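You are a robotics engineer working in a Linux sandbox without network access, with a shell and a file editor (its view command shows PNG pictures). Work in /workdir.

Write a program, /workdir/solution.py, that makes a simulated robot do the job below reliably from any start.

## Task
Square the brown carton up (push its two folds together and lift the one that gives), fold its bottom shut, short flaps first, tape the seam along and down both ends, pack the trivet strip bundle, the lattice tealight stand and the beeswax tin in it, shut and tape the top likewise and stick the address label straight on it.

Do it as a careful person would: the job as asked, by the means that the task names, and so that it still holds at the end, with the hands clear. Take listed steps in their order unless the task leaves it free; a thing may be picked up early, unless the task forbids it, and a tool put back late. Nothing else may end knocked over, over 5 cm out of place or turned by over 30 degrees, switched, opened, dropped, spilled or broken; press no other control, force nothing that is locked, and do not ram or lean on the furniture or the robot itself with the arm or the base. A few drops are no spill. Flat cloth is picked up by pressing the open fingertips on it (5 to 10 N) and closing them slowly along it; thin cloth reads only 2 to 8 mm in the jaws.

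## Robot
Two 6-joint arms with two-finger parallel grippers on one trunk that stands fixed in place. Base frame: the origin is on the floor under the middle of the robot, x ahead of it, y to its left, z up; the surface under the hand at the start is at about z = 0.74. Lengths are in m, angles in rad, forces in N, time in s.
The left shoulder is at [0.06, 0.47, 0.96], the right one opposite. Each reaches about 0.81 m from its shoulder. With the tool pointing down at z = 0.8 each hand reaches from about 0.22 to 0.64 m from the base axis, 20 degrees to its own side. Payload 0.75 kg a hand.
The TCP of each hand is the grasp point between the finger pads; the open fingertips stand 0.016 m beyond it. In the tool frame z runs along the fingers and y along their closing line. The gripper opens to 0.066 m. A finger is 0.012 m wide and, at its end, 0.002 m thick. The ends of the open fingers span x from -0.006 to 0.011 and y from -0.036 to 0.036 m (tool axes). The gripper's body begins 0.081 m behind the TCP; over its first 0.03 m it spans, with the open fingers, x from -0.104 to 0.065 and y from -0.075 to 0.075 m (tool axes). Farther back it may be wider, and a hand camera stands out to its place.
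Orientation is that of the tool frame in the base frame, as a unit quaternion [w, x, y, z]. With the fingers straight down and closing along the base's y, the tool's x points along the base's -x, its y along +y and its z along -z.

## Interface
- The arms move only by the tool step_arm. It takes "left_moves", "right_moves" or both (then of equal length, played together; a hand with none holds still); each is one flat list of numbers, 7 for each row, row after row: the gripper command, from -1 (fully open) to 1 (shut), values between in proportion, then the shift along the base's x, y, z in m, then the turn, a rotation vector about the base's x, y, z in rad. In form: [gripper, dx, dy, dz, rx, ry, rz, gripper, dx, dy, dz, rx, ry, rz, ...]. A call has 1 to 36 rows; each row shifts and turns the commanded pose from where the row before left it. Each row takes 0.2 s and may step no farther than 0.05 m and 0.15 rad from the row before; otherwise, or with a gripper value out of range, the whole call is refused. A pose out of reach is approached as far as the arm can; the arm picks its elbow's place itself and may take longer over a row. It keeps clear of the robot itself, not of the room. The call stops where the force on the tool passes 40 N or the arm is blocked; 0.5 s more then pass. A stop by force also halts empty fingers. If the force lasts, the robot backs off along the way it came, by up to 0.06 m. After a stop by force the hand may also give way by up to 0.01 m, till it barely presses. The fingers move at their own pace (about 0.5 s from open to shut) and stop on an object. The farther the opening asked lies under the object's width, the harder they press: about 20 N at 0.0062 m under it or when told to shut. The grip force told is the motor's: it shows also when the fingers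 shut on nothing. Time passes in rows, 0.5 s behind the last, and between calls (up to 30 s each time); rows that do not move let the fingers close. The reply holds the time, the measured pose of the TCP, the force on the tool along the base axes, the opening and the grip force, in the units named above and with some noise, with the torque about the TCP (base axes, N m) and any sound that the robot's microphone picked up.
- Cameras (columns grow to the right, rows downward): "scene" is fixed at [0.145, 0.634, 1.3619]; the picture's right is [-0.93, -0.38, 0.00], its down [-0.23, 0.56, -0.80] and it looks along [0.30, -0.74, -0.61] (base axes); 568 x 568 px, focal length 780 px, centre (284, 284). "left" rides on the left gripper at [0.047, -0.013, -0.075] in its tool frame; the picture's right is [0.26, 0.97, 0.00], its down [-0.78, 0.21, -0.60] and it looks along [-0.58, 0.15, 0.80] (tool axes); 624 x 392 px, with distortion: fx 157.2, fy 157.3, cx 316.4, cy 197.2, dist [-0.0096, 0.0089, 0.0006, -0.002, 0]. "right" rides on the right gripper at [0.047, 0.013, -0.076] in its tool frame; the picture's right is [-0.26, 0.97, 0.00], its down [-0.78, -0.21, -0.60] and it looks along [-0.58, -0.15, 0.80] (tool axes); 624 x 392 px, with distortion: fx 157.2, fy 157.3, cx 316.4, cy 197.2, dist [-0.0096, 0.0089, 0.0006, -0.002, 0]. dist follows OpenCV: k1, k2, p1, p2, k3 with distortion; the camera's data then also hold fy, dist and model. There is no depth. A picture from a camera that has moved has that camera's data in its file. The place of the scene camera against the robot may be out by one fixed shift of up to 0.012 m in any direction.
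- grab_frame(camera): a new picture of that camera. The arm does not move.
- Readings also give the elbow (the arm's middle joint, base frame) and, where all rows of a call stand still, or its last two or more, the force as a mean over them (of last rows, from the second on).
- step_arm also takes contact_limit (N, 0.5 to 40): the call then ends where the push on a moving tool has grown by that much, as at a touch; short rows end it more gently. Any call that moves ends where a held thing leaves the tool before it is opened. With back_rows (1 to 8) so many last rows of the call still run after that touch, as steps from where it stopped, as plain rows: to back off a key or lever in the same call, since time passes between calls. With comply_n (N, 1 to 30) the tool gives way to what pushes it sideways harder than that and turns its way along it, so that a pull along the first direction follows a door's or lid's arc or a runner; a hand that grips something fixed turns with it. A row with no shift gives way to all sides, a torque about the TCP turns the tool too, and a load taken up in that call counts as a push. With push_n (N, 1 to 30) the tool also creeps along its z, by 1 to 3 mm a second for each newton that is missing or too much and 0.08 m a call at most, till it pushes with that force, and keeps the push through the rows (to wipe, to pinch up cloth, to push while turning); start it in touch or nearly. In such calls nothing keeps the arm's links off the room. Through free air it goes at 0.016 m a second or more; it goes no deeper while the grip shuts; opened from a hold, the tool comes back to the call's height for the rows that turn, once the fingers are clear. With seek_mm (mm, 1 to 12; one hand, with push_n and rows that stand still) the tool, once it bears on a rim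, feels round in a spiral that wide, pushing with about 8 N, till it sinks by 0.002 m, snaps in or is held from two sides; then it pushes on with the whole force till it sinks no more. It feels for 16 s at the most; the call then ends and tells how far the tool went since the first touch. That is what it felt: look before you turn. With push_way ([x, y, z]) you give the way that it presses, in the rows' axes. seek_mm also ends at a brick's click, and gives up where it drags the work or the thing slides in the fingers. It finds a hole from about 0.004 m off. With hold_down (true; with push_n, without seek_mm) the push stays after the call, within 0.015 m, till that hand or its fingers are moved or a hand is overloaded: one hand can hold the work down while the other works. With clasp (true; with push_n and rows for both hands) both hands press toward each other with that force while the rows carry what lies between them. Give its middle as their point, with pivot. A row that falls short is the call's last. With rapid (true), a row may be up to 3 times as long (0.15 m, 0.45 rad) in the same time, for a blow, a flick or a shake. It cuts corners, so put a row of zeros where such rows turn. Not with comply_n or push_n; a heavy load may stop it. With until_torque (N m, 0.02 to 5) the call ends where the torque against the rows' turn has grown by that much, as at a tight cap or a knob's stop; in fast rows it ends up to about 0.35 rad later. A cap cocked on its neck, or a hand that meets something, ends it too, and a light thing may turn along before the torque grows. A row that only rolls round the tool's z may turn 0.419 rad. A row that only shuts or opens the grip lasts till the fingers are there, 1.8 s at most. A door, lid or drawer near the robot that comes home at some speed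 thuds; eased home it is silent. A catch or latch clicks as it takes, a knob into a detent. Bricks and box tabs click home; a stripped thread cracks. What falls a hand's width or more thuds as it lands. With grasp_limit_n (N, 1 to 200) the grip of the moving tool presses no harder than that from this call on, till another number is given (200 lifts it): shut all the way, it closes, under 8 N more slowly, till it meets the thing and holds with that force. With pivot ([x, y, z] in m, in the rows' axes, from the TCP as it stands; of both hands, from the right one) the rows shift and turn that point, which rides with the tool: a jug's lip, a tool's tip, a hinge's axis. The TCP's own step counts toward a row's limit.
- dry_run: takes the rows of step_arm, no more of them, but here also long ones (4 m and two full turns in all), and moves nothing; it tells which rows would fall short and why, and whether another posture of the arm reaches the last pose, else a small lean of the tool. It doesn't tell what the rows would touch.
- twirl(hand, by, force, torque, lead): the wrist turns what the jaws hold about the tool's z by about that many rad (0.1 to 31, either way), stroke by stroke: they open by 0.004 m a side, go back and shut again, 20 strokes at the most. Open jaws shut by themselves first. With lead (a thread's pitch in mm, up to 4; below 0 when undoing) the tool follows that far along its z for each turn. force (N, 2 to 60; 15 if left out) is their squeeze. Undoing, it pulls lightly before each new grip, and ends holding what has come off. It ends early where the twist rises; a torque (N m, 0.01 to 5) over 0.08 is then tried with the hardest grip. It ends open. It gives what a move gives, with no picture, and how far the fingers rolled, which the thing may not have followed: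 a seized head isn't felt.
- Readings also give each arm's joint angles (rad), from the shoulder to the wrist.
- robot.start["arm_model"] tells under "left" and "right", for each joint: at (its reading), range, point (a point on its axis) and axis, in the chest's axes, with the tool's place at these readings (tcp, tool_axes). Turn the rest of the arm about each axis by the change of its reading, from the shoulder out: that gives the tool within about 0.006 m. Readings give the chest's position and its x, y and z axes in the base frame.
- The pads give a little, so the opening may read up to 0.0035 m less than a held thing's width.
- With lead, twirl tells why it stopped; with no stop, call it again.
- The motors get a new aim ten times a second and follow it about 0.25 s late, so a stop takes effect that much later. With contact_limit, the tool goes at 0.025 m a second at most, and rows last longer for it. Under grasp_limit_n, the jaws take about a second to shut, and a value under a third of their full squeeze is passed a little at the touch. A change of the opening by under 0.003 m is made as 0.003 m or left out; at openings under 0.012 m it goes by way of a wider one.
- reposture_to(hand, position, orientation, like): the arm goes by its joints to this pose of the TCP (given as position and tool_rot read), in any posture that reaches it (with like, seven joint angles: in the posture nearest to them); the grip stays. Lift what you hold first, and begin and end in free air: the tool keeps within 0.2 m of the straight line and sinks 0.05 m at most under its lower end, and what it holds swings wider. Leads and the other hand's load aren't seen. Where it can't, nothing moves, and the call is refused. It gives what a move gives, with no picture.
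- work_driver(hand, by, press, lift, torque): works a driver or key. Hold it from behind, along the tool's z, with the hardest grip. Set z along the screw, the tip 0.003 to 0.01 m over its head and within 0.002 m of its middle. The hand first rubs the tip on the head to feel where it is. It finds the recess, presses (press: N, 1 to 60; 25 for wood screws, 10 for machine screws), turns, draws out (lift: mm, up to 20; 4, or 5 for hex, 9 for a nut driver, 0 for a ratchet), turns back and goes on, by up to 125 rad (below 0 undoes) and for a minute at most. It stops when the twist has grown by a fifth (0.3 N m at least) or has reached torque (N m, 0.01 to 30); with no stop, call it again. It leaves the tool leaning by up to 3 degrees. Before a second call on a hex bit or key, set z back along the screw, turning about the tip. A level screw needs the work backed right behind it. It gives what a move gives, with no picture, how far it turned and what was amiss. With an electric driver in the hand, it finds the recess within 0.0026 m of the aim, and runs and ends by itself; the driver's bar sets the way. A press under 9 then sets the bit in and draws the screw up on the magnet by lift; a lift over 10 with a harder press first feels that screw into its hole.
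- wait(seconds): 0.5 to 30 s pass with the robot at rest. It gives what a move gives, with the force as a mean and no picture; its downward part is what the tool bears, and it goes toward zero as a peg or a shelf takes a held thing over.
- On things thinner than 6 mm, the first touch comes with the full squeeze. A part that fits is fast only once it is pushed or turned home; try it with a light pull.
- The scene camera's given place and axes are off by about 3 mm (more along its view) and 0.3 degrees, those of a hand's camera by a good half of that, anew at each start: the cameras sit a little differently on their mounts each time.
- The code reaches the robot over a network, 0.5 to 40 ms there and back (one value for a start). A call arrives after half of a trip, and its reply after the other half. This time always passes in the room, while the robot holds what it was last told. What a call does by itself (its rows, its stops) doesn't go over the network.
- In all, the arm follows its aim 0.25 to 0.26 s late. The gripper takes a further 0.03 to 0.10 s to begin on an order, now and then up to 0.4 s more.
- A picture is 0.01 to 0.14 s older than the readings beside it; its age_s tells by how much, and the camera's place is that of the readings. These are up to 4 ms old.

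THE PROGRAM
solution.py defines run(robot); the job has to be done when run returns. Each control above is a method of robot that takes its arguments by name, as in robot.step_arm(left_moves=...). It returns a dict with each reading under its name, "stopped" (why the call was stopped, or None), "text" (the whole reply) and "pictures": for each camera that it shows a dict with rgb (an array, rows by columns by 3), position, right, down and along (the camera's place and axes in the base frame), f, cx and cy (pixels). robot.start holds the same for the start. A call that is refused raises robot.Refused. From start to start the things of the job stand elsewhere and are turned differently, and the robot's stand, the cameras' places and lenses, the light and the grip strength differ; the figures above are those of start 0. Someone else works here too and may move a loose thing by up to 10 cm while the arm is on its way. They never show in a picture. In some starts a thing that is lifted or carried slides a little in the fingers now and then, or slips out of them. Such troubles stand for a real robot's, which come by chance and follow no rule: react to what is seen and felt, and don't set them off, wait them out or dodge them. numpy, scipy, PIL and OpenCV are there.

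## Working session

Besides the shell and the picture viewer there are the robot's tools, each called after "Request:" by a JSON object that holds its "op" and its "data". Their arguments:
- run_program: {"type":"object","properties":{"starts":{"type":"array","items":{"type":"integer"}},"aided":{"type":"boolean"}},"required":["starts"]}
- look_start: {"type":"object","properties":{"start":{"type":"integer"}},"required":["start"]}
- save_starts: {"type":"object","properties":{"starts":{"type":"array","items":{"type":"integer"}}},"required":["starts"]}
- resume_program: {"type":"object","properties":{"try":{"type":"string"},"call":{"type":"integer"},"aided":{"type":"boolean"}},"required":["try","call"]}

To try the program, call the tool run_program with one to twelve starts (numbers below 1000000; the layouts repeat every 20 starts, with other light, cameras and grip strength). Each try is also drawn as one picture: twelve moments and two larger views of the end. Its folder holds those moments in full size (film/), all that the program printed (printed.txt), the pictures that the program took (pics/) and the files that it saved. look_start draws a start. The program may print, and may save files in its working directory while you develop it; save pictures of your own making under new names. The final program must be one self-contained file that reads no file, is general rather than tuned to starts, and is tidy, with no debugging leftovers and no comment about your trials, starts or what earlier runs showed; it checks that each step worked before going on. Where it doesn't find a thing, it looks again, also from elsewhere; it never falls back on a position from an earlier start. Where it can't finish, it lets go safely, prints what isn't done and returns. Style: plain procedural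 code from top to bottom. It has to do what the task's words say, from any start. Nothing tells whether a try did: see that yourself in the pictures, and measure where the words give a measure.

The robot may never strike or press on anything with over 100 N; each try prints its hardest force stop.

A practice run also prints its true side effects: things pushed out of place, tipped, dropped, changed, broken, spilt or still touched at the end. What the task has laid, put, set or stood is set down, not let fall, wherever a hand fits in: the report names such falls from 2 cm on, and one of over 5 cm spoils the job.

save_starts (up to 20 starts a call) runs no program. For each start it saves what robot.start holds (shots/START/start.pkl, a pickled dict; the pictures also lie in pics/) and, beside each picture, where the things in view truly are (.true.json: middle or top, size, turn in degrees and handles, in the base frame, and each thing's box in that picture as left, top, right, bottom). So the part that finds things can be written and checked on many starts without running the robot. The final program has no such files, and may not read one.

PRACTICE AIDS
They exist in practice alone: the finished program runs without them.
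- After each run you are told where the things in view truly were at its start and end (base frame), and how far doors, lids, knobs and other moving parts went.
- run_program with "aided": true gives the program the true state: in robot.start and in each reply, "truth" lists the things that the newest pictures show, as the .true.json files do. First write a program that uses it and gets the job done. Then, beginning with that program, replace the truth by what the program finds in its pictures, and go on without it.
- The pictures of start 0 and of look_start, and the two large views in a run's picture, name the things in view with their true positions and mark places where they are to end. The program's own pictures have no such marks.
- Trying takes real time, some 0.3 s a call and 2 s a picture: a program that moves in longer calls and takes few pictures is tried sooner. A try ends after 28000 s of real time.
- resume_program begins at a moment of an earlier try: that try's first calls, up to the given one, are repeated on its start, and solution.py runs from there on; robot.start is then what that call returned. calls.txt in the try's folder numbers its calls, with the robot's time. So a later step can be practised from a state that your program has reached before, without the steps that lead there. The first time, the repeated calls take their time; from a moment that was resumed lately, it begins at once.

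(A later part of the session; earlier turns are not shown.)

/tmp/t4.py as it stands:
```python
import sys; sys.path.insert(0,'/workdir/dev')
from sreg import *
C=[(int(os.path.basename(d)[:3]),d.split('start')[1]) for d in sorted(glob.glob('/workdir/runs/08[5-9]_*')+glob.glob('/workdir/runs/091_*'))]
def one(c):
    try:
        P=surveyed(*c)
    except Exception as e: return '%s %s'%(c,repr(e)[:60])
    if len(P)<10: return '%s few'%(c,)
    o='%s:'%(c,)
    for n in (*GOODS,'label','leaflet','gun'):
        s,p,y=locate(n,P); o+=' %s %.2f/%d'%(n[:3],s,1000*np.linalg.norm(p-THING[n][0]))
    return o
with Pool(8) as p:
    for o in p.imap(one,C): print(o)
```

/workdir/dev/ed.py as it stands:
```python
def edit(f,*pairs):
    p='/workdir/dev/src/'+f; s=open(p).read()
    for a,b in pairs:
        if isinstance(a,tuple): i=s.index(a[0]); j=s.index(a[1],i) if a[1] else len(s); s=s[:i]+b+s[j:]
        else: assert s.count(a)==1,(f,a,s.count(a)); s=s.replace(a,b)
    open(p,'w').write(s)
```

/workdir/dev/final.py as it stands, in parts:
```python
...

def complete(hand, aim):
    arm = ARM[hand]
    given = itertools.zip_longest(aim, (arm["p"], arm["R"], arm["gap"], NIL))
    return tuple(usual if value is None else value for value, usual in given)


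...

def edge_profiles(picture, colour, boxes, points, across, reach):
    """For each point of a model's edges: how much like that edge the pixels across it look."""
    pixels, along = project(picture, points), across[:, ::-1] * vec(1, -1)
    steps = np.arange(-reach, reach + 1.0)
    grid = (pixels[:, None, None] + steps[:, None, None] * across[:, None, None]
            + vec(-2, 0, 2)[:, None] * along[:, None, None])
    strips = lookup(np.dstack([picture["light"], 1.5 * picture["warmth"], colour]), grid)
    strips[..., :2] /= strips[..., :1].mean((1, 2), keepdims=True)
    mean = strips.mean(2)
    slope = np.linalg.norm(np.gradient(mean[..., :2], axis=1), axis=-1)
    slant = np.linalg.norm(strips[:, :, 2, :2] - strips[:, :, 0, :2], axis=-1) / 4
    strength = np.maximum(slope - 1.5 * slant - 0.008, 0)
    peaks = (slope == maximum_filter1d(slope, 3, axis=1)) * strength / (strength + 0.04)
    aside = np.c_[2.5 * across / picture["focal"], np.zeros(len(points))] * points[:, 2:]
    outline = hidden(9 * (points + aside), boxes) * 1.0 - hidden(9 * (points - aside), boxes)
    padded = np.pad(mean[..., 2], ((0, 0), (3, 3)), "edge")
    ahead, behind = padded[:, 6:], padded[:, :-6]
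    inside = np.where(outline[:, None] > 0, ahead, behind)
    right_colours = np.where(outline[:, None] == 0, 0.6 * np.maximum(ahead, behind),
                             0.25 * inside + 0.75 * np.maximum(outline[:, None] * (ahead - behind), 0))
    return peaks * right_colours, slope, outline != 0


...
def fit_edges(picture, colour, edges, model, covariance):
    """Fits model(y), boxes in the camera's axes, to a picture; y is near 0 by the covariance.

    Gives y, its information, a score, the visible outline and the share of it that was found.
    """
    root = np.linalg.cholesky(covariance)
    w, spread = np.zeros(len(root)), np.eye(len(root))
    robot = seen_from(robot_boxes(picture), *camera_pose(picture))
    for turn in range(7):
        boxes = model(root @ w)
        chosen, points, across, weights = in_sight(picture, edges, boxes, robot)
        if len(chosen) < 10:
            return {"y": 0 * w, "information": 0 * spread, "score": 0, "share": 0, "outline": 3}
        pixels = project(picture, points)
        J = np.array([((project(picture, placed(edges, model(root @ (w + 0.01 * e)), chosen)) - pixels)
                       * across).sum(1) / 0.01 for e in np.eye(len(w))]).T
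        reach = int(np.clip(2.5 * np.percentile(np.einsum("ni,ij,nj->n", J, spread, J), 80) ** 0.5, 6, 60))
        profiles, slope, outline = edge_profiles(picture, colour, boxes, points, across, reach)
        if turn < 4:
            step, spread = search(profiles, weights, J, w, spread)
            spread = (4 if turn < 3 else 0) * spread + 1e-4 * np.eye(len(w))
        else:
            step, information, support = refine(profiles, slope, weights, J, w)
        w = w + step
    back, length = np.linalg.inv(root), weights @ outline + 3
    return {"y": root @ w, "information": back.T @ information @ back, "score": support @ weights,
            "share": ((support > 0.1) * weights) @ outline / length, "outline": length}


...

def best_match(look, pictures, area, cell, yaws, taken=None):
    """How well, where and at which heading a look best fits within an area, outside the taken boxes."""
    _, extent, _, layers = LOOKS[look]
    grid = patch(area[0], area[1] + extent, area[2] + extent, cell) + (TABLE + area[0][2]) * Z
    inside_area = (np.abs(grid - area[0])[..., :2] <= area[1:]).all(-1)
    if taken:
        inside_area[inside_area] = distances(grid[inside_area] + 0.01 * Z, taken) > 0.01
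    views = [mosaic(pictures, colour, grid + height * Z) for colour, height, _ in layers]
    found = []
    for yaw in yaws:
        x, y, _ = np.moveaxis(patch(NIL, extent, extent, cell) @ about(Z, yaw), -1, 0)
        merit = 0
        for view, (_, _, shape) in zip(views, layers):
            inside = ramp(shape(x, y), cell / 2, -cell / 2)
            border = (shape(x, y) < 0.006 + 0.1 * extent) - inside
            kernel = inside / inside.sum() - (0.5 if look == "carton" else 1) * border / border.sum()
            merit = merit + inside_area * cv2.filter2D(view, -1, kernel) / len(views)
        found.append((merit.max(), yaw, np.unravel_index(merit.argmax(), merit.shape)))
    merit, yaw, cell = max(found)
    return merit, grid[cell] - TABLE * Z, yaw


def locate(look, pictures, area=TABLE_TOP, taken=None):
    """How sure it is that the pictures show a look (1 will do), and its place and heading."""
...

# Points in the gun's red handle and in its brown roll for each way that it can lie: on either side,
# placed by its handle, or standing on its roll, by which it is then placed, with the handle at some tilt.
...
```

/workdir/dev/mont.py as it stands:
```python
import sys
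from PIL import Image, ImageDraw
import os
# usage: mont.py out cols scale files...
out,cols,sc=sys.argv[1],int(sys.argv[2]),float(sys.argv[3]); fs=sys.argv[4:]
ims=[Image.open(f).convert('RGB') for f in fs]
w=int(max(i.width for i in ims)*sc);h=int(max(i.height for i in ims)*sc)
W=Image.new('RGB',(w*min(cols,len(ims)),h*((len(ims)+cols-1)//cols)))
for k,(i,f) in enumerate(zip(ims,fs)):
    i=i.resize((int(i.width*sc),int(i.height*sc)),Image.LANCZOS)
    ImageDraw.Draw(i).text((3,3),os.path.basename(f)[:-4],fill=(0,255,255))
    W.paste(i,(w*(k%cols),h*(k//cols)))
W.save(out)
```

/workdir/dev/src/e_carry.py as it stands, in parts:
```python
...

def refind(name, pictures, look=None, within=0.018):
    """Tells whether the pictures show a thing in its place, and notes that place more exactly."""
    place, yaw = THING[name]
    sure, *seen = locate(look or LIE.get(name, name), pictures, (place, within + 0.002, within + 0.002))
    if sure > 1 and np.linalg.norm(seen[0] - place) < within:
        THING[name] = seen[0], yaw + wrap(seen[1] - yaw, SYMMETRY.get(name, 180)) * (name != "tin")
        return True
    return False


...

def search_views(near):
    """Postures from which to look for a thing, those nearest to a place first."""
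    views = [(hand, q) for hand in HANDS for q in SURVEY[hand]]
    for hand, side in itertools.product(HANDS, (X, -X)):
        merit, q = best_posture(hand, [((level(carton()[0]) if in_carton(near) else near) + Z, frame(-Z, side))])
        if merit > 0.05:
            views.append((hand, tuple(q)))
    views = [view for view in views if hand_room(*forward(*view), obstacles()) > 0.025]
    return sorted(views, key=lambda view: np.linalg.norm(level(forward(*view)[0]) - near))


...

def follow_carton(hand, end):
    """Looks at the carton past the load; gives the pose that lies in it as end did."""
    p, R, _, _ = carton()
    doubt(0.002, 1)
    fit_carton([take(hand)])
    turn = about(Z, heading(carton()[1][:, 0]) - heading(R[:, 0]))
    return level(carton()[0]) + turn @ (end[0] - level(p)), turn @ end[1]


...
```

```bash
cd /workdir; python3 - <<'EOF'
import re
def sub(f,fn):
    p='/workdir/dev/src/'+f; s=open(p).read(); open(p,'w').write(fn(s))
def part(s,a,b,fn):
    i=s.index(a); j=s.index(b,i); return s[:i]+fn(s[i:j])+s[j:]
sub('z_run.py',lambda s:re.sub(r'\bturn\((\w+)\)',r'turn_by(\1)',s))
sub('b_arm.py',lambda s:part(s,'def follow','def complete',lambda t:re.sub(r'\bmoved\b','turned',t)))
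def v(s):
    s=re.sub(r'\breach\b','span',s)
    s=part(s,'def edge_profiles','def search',lambda t:re.sub(r'\boutline\b','rim',t))
    s=s.replace('profiles, slope, outline = ','profiles, slope, rim = ').replace('weights @ outline + 3','weights @ rim + 3').replace('weights) @ outline / length','weights) @ rim / length')
    return s.replace('for turn in range(7)','for stage in range(7)').replace('if turn < 4','if stage < 4').replace('4 if turn < 3','4 if stage < 3')
sub('c_vision.py',v)
def d(s):
    return part(s,'def best_match','# Points in the gun',lambda t:re.sub(r'(?<!a )\blook\b','kind',t))
sub('d_find.py',d)
sub('e_carry.py',lambda s:s.replace('pictures, look=None','pictures, kind=None').replace('locate(look or','locate(kind or'))
EOF
dev/final; grep -n "span\b" dev/final.py | head -20; sed -n '/^def best_match/,/^def lying/p' dev/final.py; grep -n "turn_by" dev/final.py; grep -n "\bturn(" dev/w.py dev/dry.py; python3 /tmp/t4.py 2>&1 | tail -3; cp dev/final.py solution.py
```

```text
575:def edge_profiles(picture, colour, boxes, points, across, span):
578:    steps = np.arange(-span, span + 1.0)
600:    span, rows = profiles.shape[1] // 2, np.arange(len(J))
608:        places = np.clip(np.rint(tries @ J.T + span), 0, 2 * span).astype(int)
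617:    span, rows = profiles.shape[1] // 2, np.arange(len(J))
618:    steps, step = np.arange(-span, span + 1.0), np.zeros(len(start))
621:        k = np.clip(near.argmax(1), 1, 2 * span - 1)
657:        span = int(np.clip(2.5 * np.percentile(np.einsum("ni,ij,nj->n", J, spread, J), 80) ** 0.5, 6, 60))
658:        profiles, slope, rim = edge_profiles(picture, colour, boxes, points, across, span)
def best_match(kind, pictures, area, cell, yaws, taken=None):
    """How well, where and at which heading a look best fits within an area, outside the taken boxes."""
    _, extent, _, layers = LOOKS[kind]
    grid = patch(area[0], area[1] + extent, area[2] + extent, cell) + (TABLE + area[0][2]) * Z
    inside_area = (np.abs(grid - area[0])[..., :2] <= area[1:]).all(-1)
    if taken:
        inside_area[inside_area] = distances(grid[inside_area] + 0.01 * Z, taken) > 0.01
    views = [mosaic(pictures, colour, grid + height * Z) for colour, height, _ in layers]
    found = []
    for yaw in yaws:
        x, y, _ = np.moveaxis(patch(NIL, extent, extent, cell) @ about(Z, yaw), -1, 0)
        merit = 0
        for view, (_, _, shape) in zip(views, layers):
            inside = ramp(shape(x, y), cell / 2, -cell / 2)
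            border = (shape(x, y) < 0.006 + 0.1 * extent) - inside
            kernel = inside / inside.sum() - (0.5 if kind == "carton" else 1) * border / border.sum()
            merit = merit + inside_area * cv2.filter2D(view, -1, kernel) / len(views)
        found.append((merit.max(), yaw, np.unravel_index(merit.argmax(), merit.shape)))
    merit, yaw, cell = max(found)
    return merit, grid[cell] - TABLE * Z, yaw


def locate(kind, pictures, area=TABLE_TOP, taken=None):
    """How sure it is that the pictures show a look (1 will do), and its place and heading."""
    sure, _, yaws, _ = LOOKS[kind]
    _, place, yaw = best_match(kind, pictures, area, 0.004, yaws, taken)
    finer = yaw + np.arange(-6, 7) if len(yaws) > 1 else yaws
    merit, place, yaw = best_match(kind, pictures, (place, 0.006, 0.006), 0.001, finer, taken)
    return merit / sure, place * (1, 1, area[0][2] > 0), yaw


# Points in the gun's red handle and in its brown roll for each way that it can lie: on either side,
# placed by its handle, or standing on its roll, by which it is then placed, with the handle at some tilt.
HANDLE = np.linspace(-0.05 * X, 0.05 * X, 5)
ON_ROLL = (-5, 12, 30, 49)
GUN_LIES = {lie: (HANDLE + 0.03 * Z,
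                  [vec(0.13, 0.026 * side, 0.03) + 0.04 * compass(a * side) for a in range(30, 151, 30)])
            for lie, side in (("gun", 1), ("fallen gun", -1))}
GUN_LIES.update({tilt: ((HANDLE + vec(-0.13, 0, 0.026)) @ about(Y, -tilt) + 0.053 * Z,
                        [0.04 * about(Y, a) @ X + 0.053 * Z for a in range(0, 360, 60)]) for tilt in ON_ROLL})


def locate_gun(pictures, area, cell=0.006):
    """How sure the best match of a displaced gun is, its place and heading, and the way it lies."""
    @functools.lru_cache(None)
    def layer(colour, height):
        return mosaic(pictures, colour, grid + (TABLE + height) * Z, by_vote=True)

    def share(colour, points, yaw):
        return np.mean([np.roll(layer(colour, round(z, 2)), (round(-x / cell), round(-y / cell)), (0, 1))
                        for x, y, z in points @ about(Z, yaw).T], axis=0)

    grid, found = patch(*area, cell), []
    for (lie, (handle, roll)), yaw in itertools.product(GUN_LIES.items(), range(-180, 180, 6)):
        merit = share("red", handle, yaw) * share("card", roll, yaw)
        found.append((merit.max() / 0.35, grid.reshape(-1, 3)[merit.argmax()], yaw, lie))
    return max(found, key=lambda seen: seen[0])


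def lying(yaw):
2348:def turn_by(quarters):
2361:    turn_by(1)
2363:    turn_by(1)
2373:    turn_by(2)
(91, '48'): tri 1.51/0 sta 2.05/0 tin 1.66/0 lab 1.49/0 lea 1.87/0 gun 1.78/0
(91, '49'): tri 1.58/0 sta 1.82/0 tin 1.61/0 lab 1.55/0 lea 1.88/0 gun 1.68/0
(91, '50'): tri 1.51/0 sta 1.86/0 tin 1.86/0 lab 1.43/0 lea 1.89/0 gun 1.63/0
```

Request:
{"op": "run_program", "data": {"starts": [54,55,56,57,58,59]}}

```text
start 54: the program ran to its end; ended at 1822 s after 935 calls; force stops 1, the hardest at 40 N; side effects: none; picture: runs/105_start54/film.png
truly, at the start (base frame, m): trivet strip bundle middle [0.332, 0.172, 0.749], turned 73.0 degrees; brown carton inside top [0.328, -0.173, 0.813], turned -118.0 degrees; lattice tealight stand middle [0.528, -0.091, 0.76], turned 83.0 degrees; beeswax tin middle [0.304, 0.017, 0.75], turned 30.0 degrees; address label middle [0.515, 0.091, 0.815], turned -73.0 degrees; brown carton left wall middle [0.384, -0.162, 0.748], turned to 2.0 degrees (shut 90.0, open 0.0); brown carton back wall middle [0.303, -0.317, 0.751], turned to 178.0 degrees (shut 90.0, open 0.0); brown carton left bottom flap middle [0.311, -0.124, 0.748], turned to 0.0 degrees (shut 90.0, open 0.0); brown carton front bottom flap middle [0.291, -0.153, 0.742], turned to 0.0 degrees (shut 90.0, open 0.0); brown carton left top flap middle [0.457, -0.2, 0.748], turned to 0.0 degrees (shut 90.0, open 0.0); brown carton front top flap middle [0.444, -0.233, 0.742], turned to 0.0 degrees (shut 90.0, open 0.0); brown carton back bottom flap middle [0.227, -0.277, 0.751], turned to 0.0 degrees (shut 90.0, open 0.0); brown carton back top flap middle [0.38, -0.357, 0.751], turned to 0.0 degrees (shut 90.0, open 0.0); brown carton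 right wall middle [0.287, -0.349, 0.744], turned to 2.0 degrees (shut 90.0, open 0.0); brown carton right top flap middle [0.36, -0.387, 0.744], turned to -0.0 degrees (shut 90.0, open 0.0); label feeder middle [0.54, 0.098, 0.777], turned -73.0 degrees
truly, at the end (base frame, m): brown carton middle [0.387, -0.181, 0.792], turned -90.0 degrees; address label middle [0.339, -0.182, 0.845], turned 179.0 degrees; red tape gun middle [0.37, -0.545, 0.769], turned 14.0 degrees; brown carton right top flap middle [0.315, -0.253, 0.839], turned to 90.0 degrees (shut 90.0, open 0.0); brown carton right wall middle [0.316, -0.289, 0.792], turned to 89.1 degrees (shut 90.0, open 0.0); brown carton front top flap middle [0.351, -0.181, 0.843], turned to 90.3 degrees (shut 90.0, open 0.0); brown carton back top flap middle [0.279, -0.183, 0.843], turned to 90.3 degrees (shut 90.0, open 0.0); brown carton back wall middle [0.243, -0.183, 0.792], turned to 90.9 degrees (shut 90.0, open 0.0); leaflet middle [0.704, -0.25, 0.873], turned -87.0 degrees
truly, parts that move: brown carton left wall turns from 90 (shut) to 0 (open) degrees: 2 at the start, 2 to 135 on the way, 89.1 at the end; brown carton back wall turns from 90 (shut) to 0 (open) degrees: 178 at the start, 45 to 178 on the way, 90.9 at the end; brown carton left bottom flap turns from 90 (shut) to 0 (open) degrees: 0 at the start, 0 to 139.8 on the way, 89.7 at the end; brown carton front bottom flap turns from 90 (shut) to 0 (open) degrees: 0 at the start, -0.4 to 90.4 on the way, 90 at the end; brown carton left top flap turns from 90 (shut) to 0 (open) degrees: 0 at the start, 0 to 140.2 on the way, 90 at the end; brown carton front top flap turns from 90 (shut) to 0 (open) degrees: 0 at the start, -102.6 to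 90.7 on the way, 90.3 at the end; brown carton back bottom flap turns from 90 (shut) to 0 (open) degrees: 0 at the start, 0 to 90.4 on the way, 90 at the end; brown carton back top flap turns from 90 (shut) to 0 (open) degrees: 0 at the start, -88.1 to 90.6 on the way, 90.3 at the end
Trying again, as a move was cut short (stopped in row 2 (left hand): the force on the tool passed its limit at 40 N (the readings are from after the stop); the commanded pose is now the measured one).
Trying again, as the tape gun is not in the hand as it should be.
Trying again, as the tape gun has been moved.

start 55: the program ran to its end; ended at 1829 s after 935 calls; force stops 1, the hardest at 44 N; side effects: none; picture: runs/105_start55/film.png
truly, at the start (base frame, m): brown carton middle [0.34, -0.105, 0.742], turned -87.0 degrees; trivet strip bundle middle [0.396, 0.238, 0.749], turned 42.0 degrees; brown carton inside top [0.295, -0.107, 0.813], turned -87.0 degrees; lattice tealight stand middle [0.342, 0.08, 0.76], turned 33.0 degrees; beeswax tin middle [0.599, 0.096, 0.75], turned 4.0 degrees; address label middle [0.54, 0.243, 0.815], turned -106.0 degrees; brown carton back wall middle [0.347, -0.245, 0.751], turned to 178.0 degrees (shut 90.0, open 0.0); brown carton back top flap middle [0.433, -0.24, 0.751], turned to 0.0 degrees (shut 90.0, open 0.0); brown carton front top flap middle [0.426, -0.101, 0.742], turned to 0.0 degrees (shut 90.0, open 0.0); brown carton left wall middle [0.338, -0.07, 0.748], turned to 2.0 degrees (shut 90.0, open 0.0); brown carton left top flap middle [0.42, -0.066, 0.748], turned to 0.0 degrees (shut 90.0, open 0.0); brown carton back bottom flap middle [0.261, -0.249, 0.751], turned to 0.0 degrees (shut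 90.0, open 0.0); brown carton front bottom flap middle [0.253, -0.11, 0.742], turned to 0.0 degrees (shut 90.0, open 0.0); brown carton left bottom flap middle [0.255, -0.074, 0.748], turned to 0.0 degrees (shut 90.0, open 0.0); label feeder middle [0.565, 0.236, 0.777], turned -106.0 degrees; leaflet middle [0.731, -0.184, 0.873], turned -81.0 degrees
truly, at the end (base frame, m): brown carton middle [0.396, -0.183, 0.792], turned -91.0 degrees; address label middle [0.351, -0.183, 0.845], turned 179.0 degrees; brown carton right top flap middle [0.323, -0.254, 0.839], turned to 90.0 degrees (shut 90.0, open 0.0); brown carton right wall middle [0.322, -0.29, 0.792], turned to 89.2 degrees (shut 90.0, open 0.0); red tape gun middle [0.592, -0.496, 0.769], turned 4.0 degrees; brown carton front top flap middle [0.361, -0.183, 0.843], turned to 90.3 degrees (shut 90.0, open 0.0); brown carton back top flap middle [0.288, -0.183, 0.843], turned to 90.3 degrees (shut 90.0, open 0.0); brown carton back wall middle [0.253, -0.183, 0.792], turned to 90.8 degrees (shut 90.0, open 0.0); brown carton left top flap middle [0.326, -0.112, 0.839], turned to 90.0 degrees (shut 90.0, open 0.0); brown carton front bottom flap middle [0.361, -0.183, 0.742], turned to 90.0 degrees (shut 90.0, open 0.0); brown carton back bottom flap middle [0.288, -0.183, 0.742], turned to 90.0 degrees (shut 90.0, open 0.0)
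truly, parts that move: brown carton back wall turns from 90 (shut) to 0 (open) degrees: 178 at the start, 45 to 178 on the way, 90.8 at the end; brown carton back top flap turns from 90 (shut) to 0 (open) degrees: 0 at the start, -88.3 to 90.4 on the way, 90.3 at the end; brown carton front top flap turns from 90 (shut) to 0 (open) degrees: 0 at the start, -101.8 to 90.4 on the way, 90.3 at the end; brown carton left wall turns from 90 (shut) to 0 (open) degrees: 2 at the start, 2 to 135 on the way, 89.2 at the end; brown carton left top flap turns from 90 (shut) to 0 (open) degrees: 0 at the start, 0 to 139.9 on the way, 90 at the end; brown carton back bottom flap turns from 90 (shut) to 0 (open) degrees: 0 at the start, 0 to 90.3 on the way, 90 at the end; brown carton front bottom flap turns from 90 (shut) to 0 (open) degrees: 0 at the start, -0.4 to 90.4 on the way, 90 at the end; brown carton left bottom flap turns from 90 (shut) to 0 (open) degrees: 0 at the start, 0 to 139.9 on the way, 89.7 at the end
Trying again, as a move was cut short (stopped in row 3 (left hand): the force on the tool passed its limit at 44 N (the readings are from after the stop); the commanded pose is now the measured one).

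start 56: the program ran to its end; ended at 1091 s after 540 calls; force stops 0; side effects: none; picture: runs/105_start56/film.png
truly, at the start (base frame, m): brown carton middle [0.437, -0.248, 0.742], turned -90.0 degrees; trivet strip bundle middle [0.352, -0.036, 0.749], turned 100.0 degrees; brown carton inside top [0.392, -0.248, 0.813], turned -90.0 degrees; lattice tealight stand middle [0.453, -0.083, 0.76], turned -161.0 degrees; beeswax tin middle [0.267, -0.069, 0.75], turned 131.0 degrees; address label middle [0.5, 0.076, 0.815], turned -108.0 degrees; label feeder middle [0.525, 0.068, 0.777], turned -108.0 degrees; brown carton back wall middle [0.437, -0.388, 0.751], turned to 178.0 degrees (shut 90.0, open 0.0); brown carton back top flap middle [0.523, -0.388, 0.751], turned to 0.0 degrees (shut 90.0, open 0.0); brown carton back bottom flap middle [0.35, -0.388, 0.751], turned to 0.0 degrees (shut 90.0, open 0.0); brown carton left wall middle [0.437, -0.213, 0.748], turned to 2.0 degrees (shut 90.0, open 0.0); brown carton front top flap middle [0.523, -0.248, 0.742], turned to 0.0 degrees (shut 90.0, open 0.0); brown carton front bottom flap middle [0.35, -0.248, 0.742], turned to 0.0 degrees (shut 90.0, open 0.0); brown carton left top flap middle [0.519, -0.213, 0.748], turned to 0.0 degrees (shut 90.0, open 0.0); leaflet middle [0.702, -0.293, 0.873], turned -87.0 degrees; brown carton left bottom flap middle [0.354, -0.213, 0.748], turned to 0.0 degrees (shut 90.0, open 0.0)
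truly, at the end (base frame, m): brown carton middle [0.251, -0.172, 0.861], turned -86.0 degrees; trivet strip bundle middle [0.338, 0.086, 0.749], turned 0.0 degrees; brown carton inside top [0.323, -0.168, 0.906], turned -86.0 degrees; lattice tealight stand middle [0.263, 0.152, 0.76], turned -179.0 degrees; beeswax tin middle [0.263, 0.026, 0.75], turned 163.0 degrees; address label middle [0.5, 0.076, 0.815], turned -108.0 degrees; brown carton left bottom flap middle [0.318, -0.097, 0.908], turned to 90.0 degrees (shut 90.0, open 0.0); brown carton left wall middle [0.316, -0.062, 0.861], turned to 89.5 degrees (shut 90.0, open 0.0); brown carton right bottom flap middle [0.328, -0.239, 0.908], turned to 90.0 degrees (shut 90.0, open 0.0); brown carton right wall middle [0.33, -0.275, 0.861], turned to 89.5 degrees (shut 90.0, open 0.0); red tape gun middle [0.396, -0.634, 0.789], turned 7.0 degrees; brown carton back bottom flap middle [0.359, -0.166, 0.912], turned to 90.3 degrees (shut 90.0, open 0.0); brown carton front bottom flap middle [0.287, -0.17, 0.912], turned to 90.3 degrees (shut 90.0, open 0.0); brown carton left top flap middle [0.316, -0.062, 0.779], turned to -0.0 degrees (shut 90.0, open 0.0); label feeder middle [0.525, 0.068, 0.777], turned -108.0 degrees; brown carton back wall middle [0.395, -0.164, 0.861], turned to 90.5 degrees (shut 90.0, open 0.0)
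truly, parts that move: brown carton back wall turns from 90 (shut) to 0 (open) degrees: 178 at the start, 45 to 178 on the way, 90.5 at the end; brown carton back top flap turns from 90 (shut) to 0 (open) degrees: 0 at the start, -0.4 to 1.8 on the way, 0.6 at the end; brown carton back bottom flap turns from 90 (shut) to 0 (open) degrees: 0 at the start, 0 to 90.3 on the way, 90.3 at the end; brown carton left wall turns from 90 (shut) to 0 (open) degrees: 2 at the start, 2 to 135 on the way, 89.5 at the end; brown carton front top flap turns from 90 (shut) to 0 (open) degrees: 0 at the start, -0.9 to 2.1 on the way, 0.3 at the end; brown carton front bottom flap turns from 90 (shut) to 0 (open) degrees: 0 at the start, -0.9 to 90.4 on the way, 90.3 at the end; brown carton left top flap turns from 90 (shut) to 0 (open) degrees: 0 at the start, 0 to 0 on the way, -0 at the end; brown carton left bottom flap turns from 90 (shut) to 0 (open) degrees: 0 at the start, 0 to 140.1 on the way, 90 at the end
Trying again, as a move was cut short (stopped in row 5 (right hand): the held thing left the tool; the commanded pose is now the measured one).
Trying again, as a move was cut short (stopped in row 4 (right hand): the held thing left the tool; the commanded pose is now the measured one).
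Trying again, as the tape gun has been moved.
Trying again, as the tape gun is not in the hand as it should be.
Trying again, as the tape gun has been moved.
Stopped, as the tape gun has been moved. Not done: tape the bottom, turn the carton over, pack the goods, fold the top shut, tape the top, stick the label on.

start 57: the program ran to its end; ended at 1565 s after 788 calls; force stops 0; side effects: none; picture: runs/105_start57/film.png
truly, at the start (base frame, m): trivet strip bundle middle [0.381, -0.038, 0.749], turned 165.0 degrees; brown carton inside top [0.381, -0.227, 0.813], turned -100.0 degrees; lattice tealight stand middle [0.28, 0.053, 0.76], turned 52.0 degrees; beeswax tin middle [0.517, -0.075, 0.75], turned -5.0 degrees; address label middle [0.529, 0.078, 0.815], turned -65.0 degrees; brown carton left bottom flap middle [0.35, -0.186, 0.748], turned to 0.0 degrees (shut 90.0, open 0.0); brown carton front bottom flap middle [0.34, -0.22, 0.742], turned to 0.0 degrees (shut 90.0, open 0.0); brown carton left wall middle [0.431, -0.201, 0.748], turned to 2.0 degrees (shut 90.0, open 0.0); brown carton back bottom flap middle [0.315, -0.358, 0.751], turned to 0.0 degrees (shut 90.0, open 0.0); brown carton back wall middle [0.4, -0.373, 0.751], turned to 178.0 degrees (shut 90.0, open 0.0); brown carton right bottom flap middle [0.313, -0.393, 0.744], turned to -0.0 degrees (shut 90.0, open 0.0); brown carton left top flap middle [0.513, -0.216, 0.748], turned to 0.0 degrees (shut 90.0, open 0.0); brown carton front top flap middle [0.51, -0.251, 0.742], turned to 0.0 degrees (shut 90.0, open 0.0); brown carton right wall middle [0.394, -0.408, 0.744], turned to 2.0 degrees (shut 90.0, open 0.0); brown carton back top flap middle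 [0.485, -0.389, 0.751], turned to 0.0 degrees (shut 90.0, open 0.0); label feeder middle [0.552, 0.089, 0.777], turned -65.0 degrees
truly, at the end (base frame, m): brown carton middle [0.386, -0.171, 0.792], turned -86.0 degrees; address label middle [0.337, -0.173, 0.845], turned -177.0 degrees; red tape gun middle [0.383, -0.575, 0.769], turned 7.0 degrees; brown carton right top flap middle [0.319, -0.246, 0.839], turned to 90.0 degrees (shut 90.0, open 0.0); brown carton right wall middle [0.321, -0.282, 0.792], turned to 89.6 degrees (shut 90.0, open 0.0); brown carton front top flap middle [0.351, -0.173, 0.843], turned to 90.3 degrees (shut 90.0, open 0.0); brown carton back top flap middle [0.278, -0.178, 0.843], turned to 90.3 degrees (shut 90.0, open 0.0); leaflet middle [0.706, -0.311, 0.873], turned -94.0 degrees; brown carton back wall middle [0.243, -0.18, 0.792], turned to 90.4 degrees (shut 90.0, open 0.0)
truly, parts that move: brown carton left bottom flap turns from 90 (shut) to 0 (open) degrees: 0 at the start, 0 to 139.8 on the way, 89.7 at the end; brown carton front bottom flap turns from 90 (shut) to 0 (open) degrees: 0 at the start, -0.2 to 90.4 on the way, 90 at the end; brown carton left wall turns from 90 (shut) to 0 (open) degrees: 2 at the start, 2 to 135 on the way, 89.6 at the end; brown carton back bottom flap turns from 90 (shut) to 0 (open) degrees: 0 at the start, 0 to 90.3 on the way, 90 at the end; brown carton back wall turns from 90 (shut) to 0 (open) degrees: 178 at the start, 45 to 178 on the way, 90.4 at the end; brown carton right bottom flap turns from 90 (shut) to 0 (open) degrees: -0 at the start, -0 to 139.8 on the way, 89.7 at the end; brown carton left top flap turns from 90 (shut) to 0 (open) degrees: 0 at the start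, 0 to 140.1 on the way, 90 at the end; brown carton front top flap turns from 90 (shut) to 0 (open) degrees: 0 at the start, -96.8 to 90.4 on the way, 90.3 at the end

start 58: the program ran to its end; ended at 1760 s after 934 calls; force stops 0; side effects: none; picture: runs/105_start58/film.png
truly, at the start (base frame, m): brown carton middle [0.404, -0.187, 0.742], turned -112.0 degrees; trivet strip bundle middle [0.372, 0.122, 0.749], turned -79.0 degrees; brown carton inside top [0.363, -0.17, 0.813], turned -112.0 degrees; lattice tealight stand middle [0.555, 0.007, 0.76], turned -168.0 degrees; beeswax tin middle [0.438, -0.01, 0.75], turned 153.0 degrees; address label middle [0.606, 0.142, 0.815], turned -63.0 degrees; brown carton back wall middle [0.353, -0.317, 0.751], turned to 178.0 degrees (shut 90.0, open 0.0); brown carton left bottom flap middle [0.341, -0.124, 0.748], turned to 0.0 degrees (shut 90.0, open 0.0); brown carton back bottom flap middle [0.273, -0.285, 0.751], turned to 0.0 degrees (shut 90.0, open 0.0); brown carton left wall middle [0.417, -0.154, 0.748], turned to 2.0 degrees (shut 90.0, open 0.0); brown carton front bottom flap middle [0.324, -0.155, 0.742], turned to 0.0 degrees (shut 90.0, open 0.0); brown carton right wall middle [0.34, -0.35, 0.744], turned to 2.0 degrees (shut 90.0, open 0.0); brown carton back top flap middle [0.433, -0.349, 0.751], turned to 0.0 degrees (shut 90.0, open 0.0); brown carton right bottom flap middle [0.264, -0.319, 0.744], turned to -0.0 degrees (shut 90.0, open 0.0); brown carton front top flap middle [0.485, -0.218, 0.742], turned to 0.0 degrees (shut 90.0, open 0.0); brown carton left top flap middle [0.494, -0.184, 0.748], turned to 0.0 degrees (shut 90.0, open 0.0)
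truly, at the end (base frame, m): brown carton middle [0.41, -0.187, 0.792], turned -93.0 degrees; address label middle [0.362, -0.184, 0.845], turned 176.0 degrees; brown carton right top flap middle [0.334, -0.256, 0.839], turned to 90.0 degrees (shut 90.0, open 0.0); brown carton right wall middle [0.333, -0.291, 0.792], turned to 89.0 degrees (shut 90.0, open 0.0); red tape gun middle [0.546, -0.574, 0.769], turned 12.0 degrees; brown carton front top flap middle [0.374, -0.185, 0.843], turned to 90.3 degrees (shut 90.0, open 0.0); brown carton back top flap middle [0.302, -0.184, 0.843], turned to 90.3 degrees (shut 90.0, open 0.0); brown carton left top flap middle [0.342, -0.113, 0.839], turned to 90.0 degrees (shut 90.0, open 0.0); brown carton back wall middle [0.266, -0.182, 0.792], turned to 91.0 degrees (shut 90.0, open 0.0)
truly, parts that move: brown carton back wall turns from 90 (shut) to 0 (open) degrees: 178 at the start, 45 to 178 on the way, 91 at the end; brown carton left bottom flap turns from 90 (shut) to 0 (open) degrees: 0 at the start, 0 to 140.1 on the way, 89.7 at the end; brown carton back bottom flap turns from 90 (shut) to 0 (open) degrees: 0 at the start, -1.3 to 90.4 on the way, 90 at the end; brown carton left wall turns from 90 (shut) to 0 (open) degrees: 2 at the start, 2 to 135 on the way, 89 at the end; brown carton front bottom flap turns from 90 (shut) to 0 (open) degrees: 0 at the start, -1.3 to 90.4 on the way, 90 at the end; brown carton right wall turns from 90 (shut) to 0 (open) degrees: 2 at the start, 2 to 135 on the way, 89 at the end; brown carton back top flap turns from 90 (shut) to 0 (open) degrees: 0 at the start, -89.2 to 90.4 on the way, 90.3 at the end; brown carton right bottom flap turns from 90 (shut) to 0 (open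) degrees: -0 at the start, -0 to 140.3 on the way, 89.7 at the end

start 59: the program ran to its end; ended at 1557 s after 743 calls; force stops 0; side effects: none; picture: runs/105_start59/film.png
truly, at the start (base frame, m): brown carton middle [0.397, -0.23, 0.742], turned -79.0 degrees; trivet strip bundle middle [0.425, 0.086, 0.749], turned 82.0 degrees; brown carton inside top [0.354, -0.239, 0.813], turned -79.0 degrees; lattice tealight stand middle [0.6, -0.04, 0.76], turned 46.0 degrees; beeswax tin middle [0.251, 0.027, 0.75], turned -19.0 degrees; address label middle [0.554, 0.084, 0.815], turned -80.0 degrees; brown carton left bottom flap middle [0.31, -0.212, 0.748], turned to 0.0 degrees (shut 90.0, open 0.0); brown carton front bottom flap middle [0.313, -0.247, 0.742], turned to 0.0 degrees (shut 90.0, open 0.0); brown carton left wall middle [0.391, -0.196, 0.748], turned to 2.0 degrees (shut 90.0, open 0.0); brown carton back bottom flap middle [0.34, -0.384, 0.751], turned to 0.0 degrees (shut 90.0, open 0.0); brown carton back wall middle [0.425, -0.367, 0.751], turned to 178.0 degrees (shut 90.0, open 0.0); brown carton left top flap middle [0.472, -0.18, 0.748], turned to 0.0 degrees (shut 90.0, open 0.0); brown carton front top flap middle [0.482, -0.213, 0.742], turned to 0.0 degrees (shut 90.0, open 0.0); brown carton back top flap middle [0.509, -0.351, 0.751], turned to 0.0 degrees (shut 90.0, open 0.0); leaflet middle [0.719, -0.31, 0.873], turned -89.0 degrees
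truly, at the end (base frame, m): brown carton middle [0.396, -0.169, 0.792], turned -89.0 degrees; address label middle [0.352, -0.17, 0.845], turned 180.0 degrees; red tape gun middle [0.442, -0.59, 0.769], turned 9.0 degrees; brown carton right top flap middle [0.325, -0.243, 0.839], turned to 90.0 degrees (shut 90.0, open 0.0); brown carton right wall middle [0.326, -0.278, 0.792], turned to 88.9 degrees (shut 90.0, open 0.0); brown carton front top flap middle [0.361, -0.17, 0.843], turned to 90.3 degrees (shut 90.0, open 0.0); brown carton back top flap middle [0.288, -0.173, 0.843], turned to 90.3 degrees (shut 90.0, open 0.0); leaflet middle [0.719, -0.31, 0.873], turned -89.0 degrees; brown carton back wall middle [0.253, -0.174, 0.792], turned to 91.1 degrees (shut 90.0, open 0.0); brown carton left top flap middle [0.324, -0.1, 0.839], turned to 90.0 degrees (shut 90.0, open 0.0)
truly, parts that move: brown carton left bottom flap turns from 90 (shut) to 0 (open) degrees: 0 at the start, 0 to 139.7 on the way, 89.7 at the end; brown carton front bottom flap turns from 90 (shut) to 0 (open) degrees: 0 at the start, -1.2 to 90.4 on the way, 90 at the end; brown carton left wall turns from 90 (shut) to 0 (open) degrees: 2 at the start, 2 to 135 on the way, 88.9 at the end; brown carton back bottom flap turns from 90 (shut) to 0 (open) degrees: 0 at the start, -1 to 90.3 on the way, 90 at the end; brown carton back wall turns from 90 (shut) to 0 (open) degrees: 178 at the start, 45 to 178 on the way, 91.1 at the end; brown carton left top flap turns from 90 (shut) to 0 (open) degrees: 0 at the start, 0 to 139.5 on the way, 90 at the end; brown carton front top flap turns from 90 (shut) to 0 (open) degrees: 0 at the start, -101 to 90.4 on the way, 90.3 at the end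; brown carton back top flap turns from 90 (shut) to 0 (open) degrees: 0 at the start, -90.2 to 90.4 on the way, 90.3 at the end
```

View /workdir/runs/105_start56/film.png

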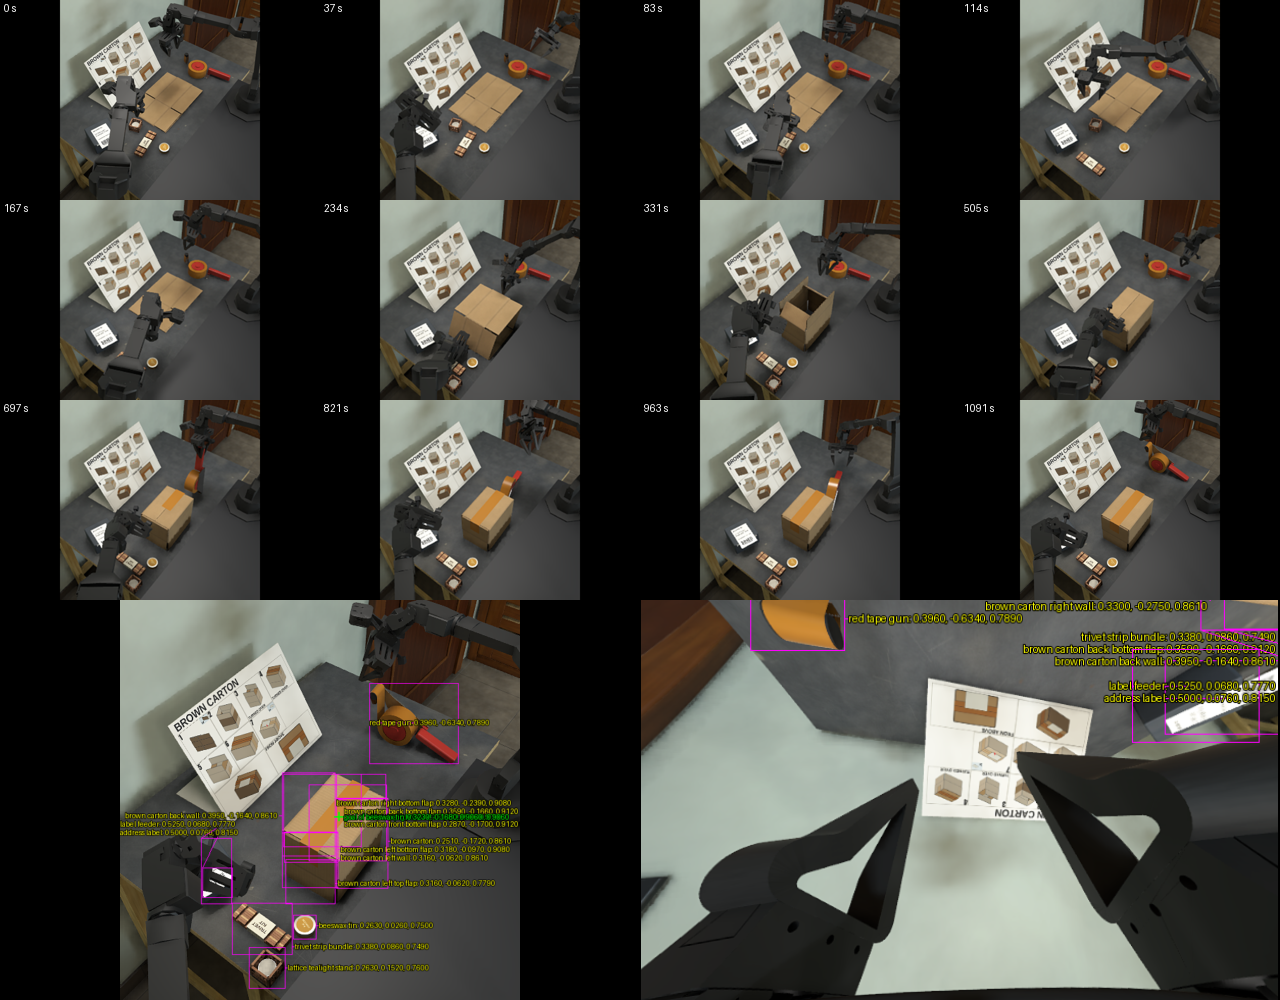

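```bash
cd /workdir; ls runs/105_start56; for s in 54 55 56; do echo == $s; grep -n -i "stop\|left the" runs/105_start$s/calls.txt | cut -c1-220; done; head -3 runs/105_start56/calls.txt | cut -c1-300; tail -5 runs/105_start56/calls.txt | cut -c1-300
```

```text
calls.txt
film
film.png
pics
printed.txt
solution.py
== 54
== 55
== 56
1 4.4 s step_arm
2 7.3 s step_arm
3 7.3 s grab_frame
536 1085.7 s reposture_to
537 1087.2 s step_arm
538 1088.5 s step_arm
539 1090.7 s step_arm
540 1091.4 s reposture_to
```

```bash
cd /workdir; awk '$2>715' runs/105_start56/calls.txt | awk '{printf "%s:%d%s ",$1,$2,($4=="grab_frame"?"P":($4=="reposture_to"?"R":""))}'; echo; ls runs/105_start56/pics/*.png | wc -l; ls runs/105_start56/pics/ | grep png | awk -F_ '$1>=375' | tr '\n' ' '; ls runs/105_start56/film
```

```text
354:718 355:718P 356:718P 357:721 358:722 359:728 360:729 361:730 362:730P 363:730P 364:739 365:742 366:742P 367:742P 368:745 369:745 370:747 371:752 372:753 373:754 374:754P 375:754P 376:759 377:766 378:767 379:767P 380:768 381:770 382:771 383:772 384:772P 385:777 386:777P 387:779 388:780 389:781 390:782 391:783 392:788 393:790 394:790P 395:791 396:794 397:796 398:796P 399:798 400:799 401:800 402:806 403:808 404:810 405:812 406:813 407:814 408:816 409:817R 410:818 411:819 412:821 413:822R 414:827 415:827P 416:827P 417:832 418:837 419:837P 420:839 421:843 422:843P 423:845 424:850 425:850P 426:853 427:860 428:860P 429:861 430:862 431:864 432:866 433:869 434:873 435:876 436:880 437:882 438:884 439:885 440:893 441:897 442:897P 443:899 444:905 445:905P 446:907 447:910 448:910P 449:912 450:919 451:919P 452:920 453:921 454:923 455:924R 456:925 457:927 458:928 459:929R 460:932 461:932P 462:932P 463:936 464:943 465:943P 466:944 467:948 468:948P 469:949 470:955 471:955P 472:957 473:962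 474:962P 475:964 476:965 477:966 478:970 479:973 480:973P 481:978 482:981 483:982 484:984 485:988 486:990 487:991 488:993 489:994 490:996 491:996R 492:998 493:999 494:1001 495:1002R 496:1008 497:1008P 498:1008P 499:1011 500:1013 501:1013P 502:1014 503:1016 504:1017 505:1018 506:1018P 507:1026 508:1029 509:1029P 510:1031 511:1032 512:1034 513:1035R 514:1036 515:1037 516:1040 517:1040R 518:1046 519:1046P 520:1046P 521:1051 522:1055 523:1055P 524:1057 525:1063 526:1064P 527:1065 528:1069 529:1069P 530:1070 531:1079 532:1079P 533:1081 534:1082 535:1084 536:1085R 537:1087 538:1088 539:1090 540:1091R 
112
376_right.png 380_right.png 385_right.png 391_right.png 399_left.png 400_right.png 406_left.png 407_right.png 411_left.png 412_right.png 419_left.png 420_right.png 424_left.png 429_left.png 431_right.png 440_right.png 444_right.png 462_left.png 463_right.png 466_right.png 469_right.png 472_right.png 475_right.png 490_right.png 493_right.png 496_right.png 500_right.png 510_left.png 511_right.png 514_right.png 517_right.png 520_right.png 524_right.png 530_right.png 547_left.png 548_right.png 552_left.png 557_left.png 560_right.png 570_left.png 571_right.png 574_right.png 577_right.png 581_right.png 584_right.png 00_0s.png
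01_37s.png
02_83s.png
03_114s.png
04_167s.png
05_234s.png
06_331s.png
07_505s.png
08_697s.png
09_821s.png
10_963s.png
11_1091s.png
```

```bash
cd /workdir/runs/105_start56/pics; python3 /workdir/dev/mont.py /tmp/m.png 4 0.62 444_right.png 463_right.png 466_right.png 472_right.png 475_right.png 490_right.png 493_right.png 496_right.png 500_right.png 514_right.png 520_right.png 524_right.png 530_right.png 552_left.png 560_right.png 584_right.png
```

```text
(no output)
```

View /tmp/m.png

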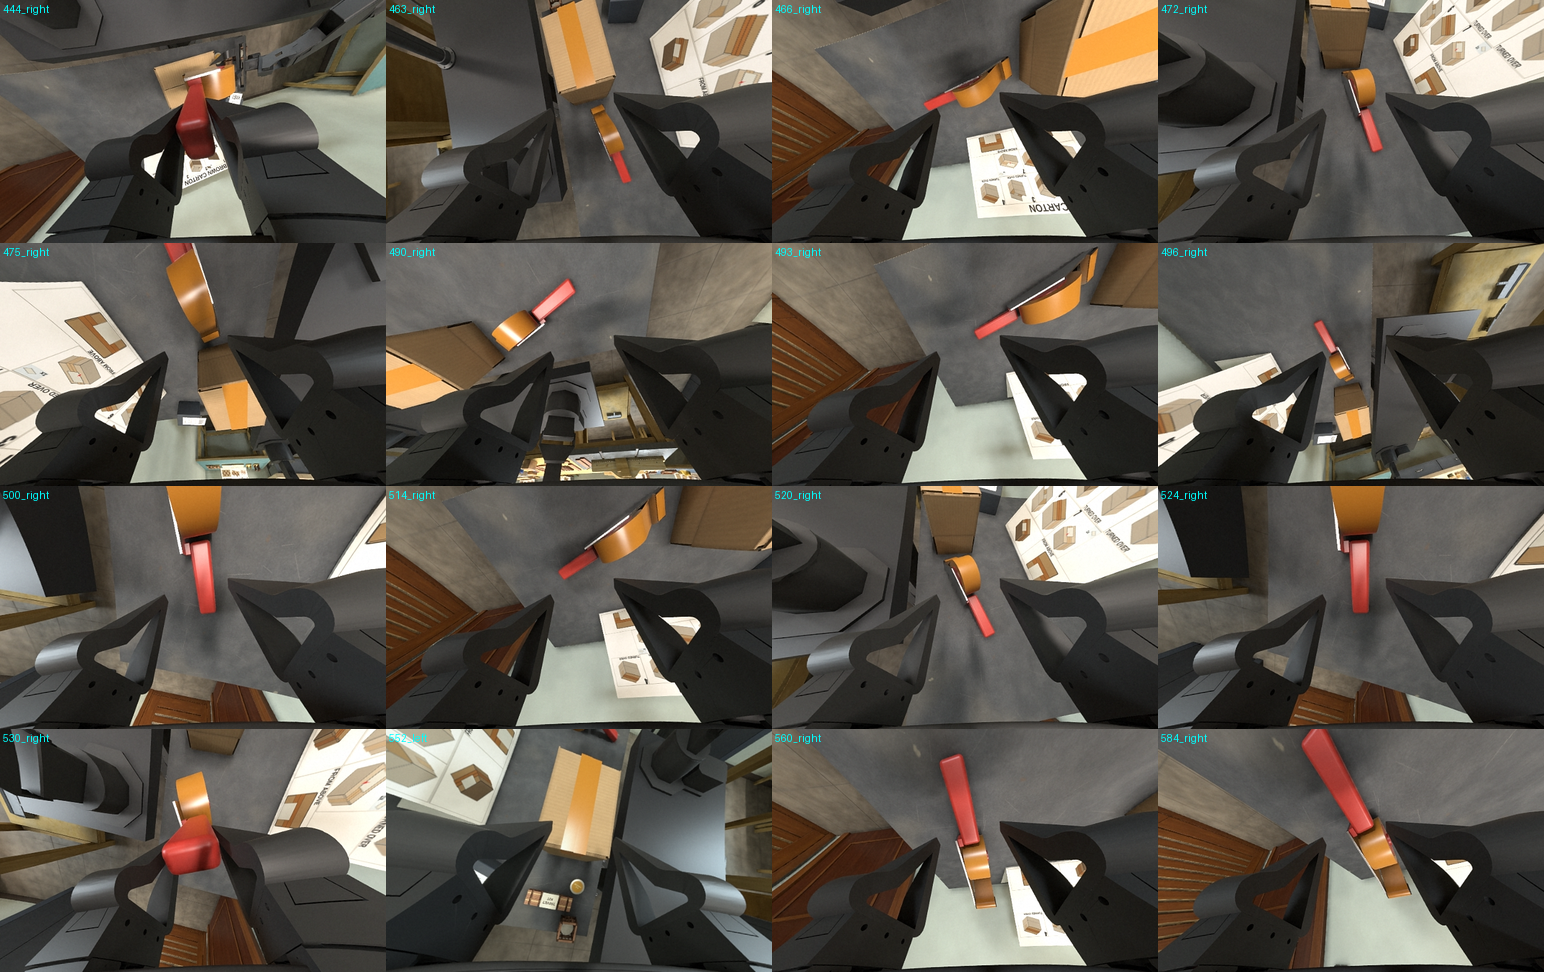

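```bash
cd /workdir; for s in 54 55; do echo == $s; awk '{printf "%s:%d%s ",$1,$2,($4=="grab_frame"?"P":($4=="reposture_to"?"R":($4=="wait"?"W":"")))}' runs/105_start$s/calls.txt | tr ' ' '\n' | grep "R\|W" | tr '\n' ' '; echo; done; cat runs/105_start55/pics/$(ls runs/105_start55/pics | grep json | sed -n 30p) | head -c 700
```

```text
== 54
114:235R 118:241R 155:312W 161:324R 163:330R 183:365R 185:371R 204:438W 240:516W 284:602R 288:607R 307:639R 311:645R 479:937R 481:943R 518:1008R 520:1015R 543:1073W 696:1396W 736:1479W 895:1748R 931:1816R 935:1821R 
== 55
116:252R 120:258R 149:308W 155:320R 157:326R 177:362R 179:369R 195:433W 231:512W 373:773R 375:778R 415:845R 417:853R 440:911W 581:1210W 616:1289W 898:1753R 931:1823R 935:1828R 
{"position": [0.3333, 0.0441, 1.1319], "right": [-0.9695, -0.1999, 0.1418], "down": [-0.2004, 0.9796, 0.011], "along": [-0.1412, -0.0177, -0.9898], "f": 157.2, "cx": 316.4, "cy": 197.2, "fy": 157.3, "dist": [-0.0096, 0.0089, 0.0006, -0.002, 0], "model": "radial", "age_s": 0.032}
```

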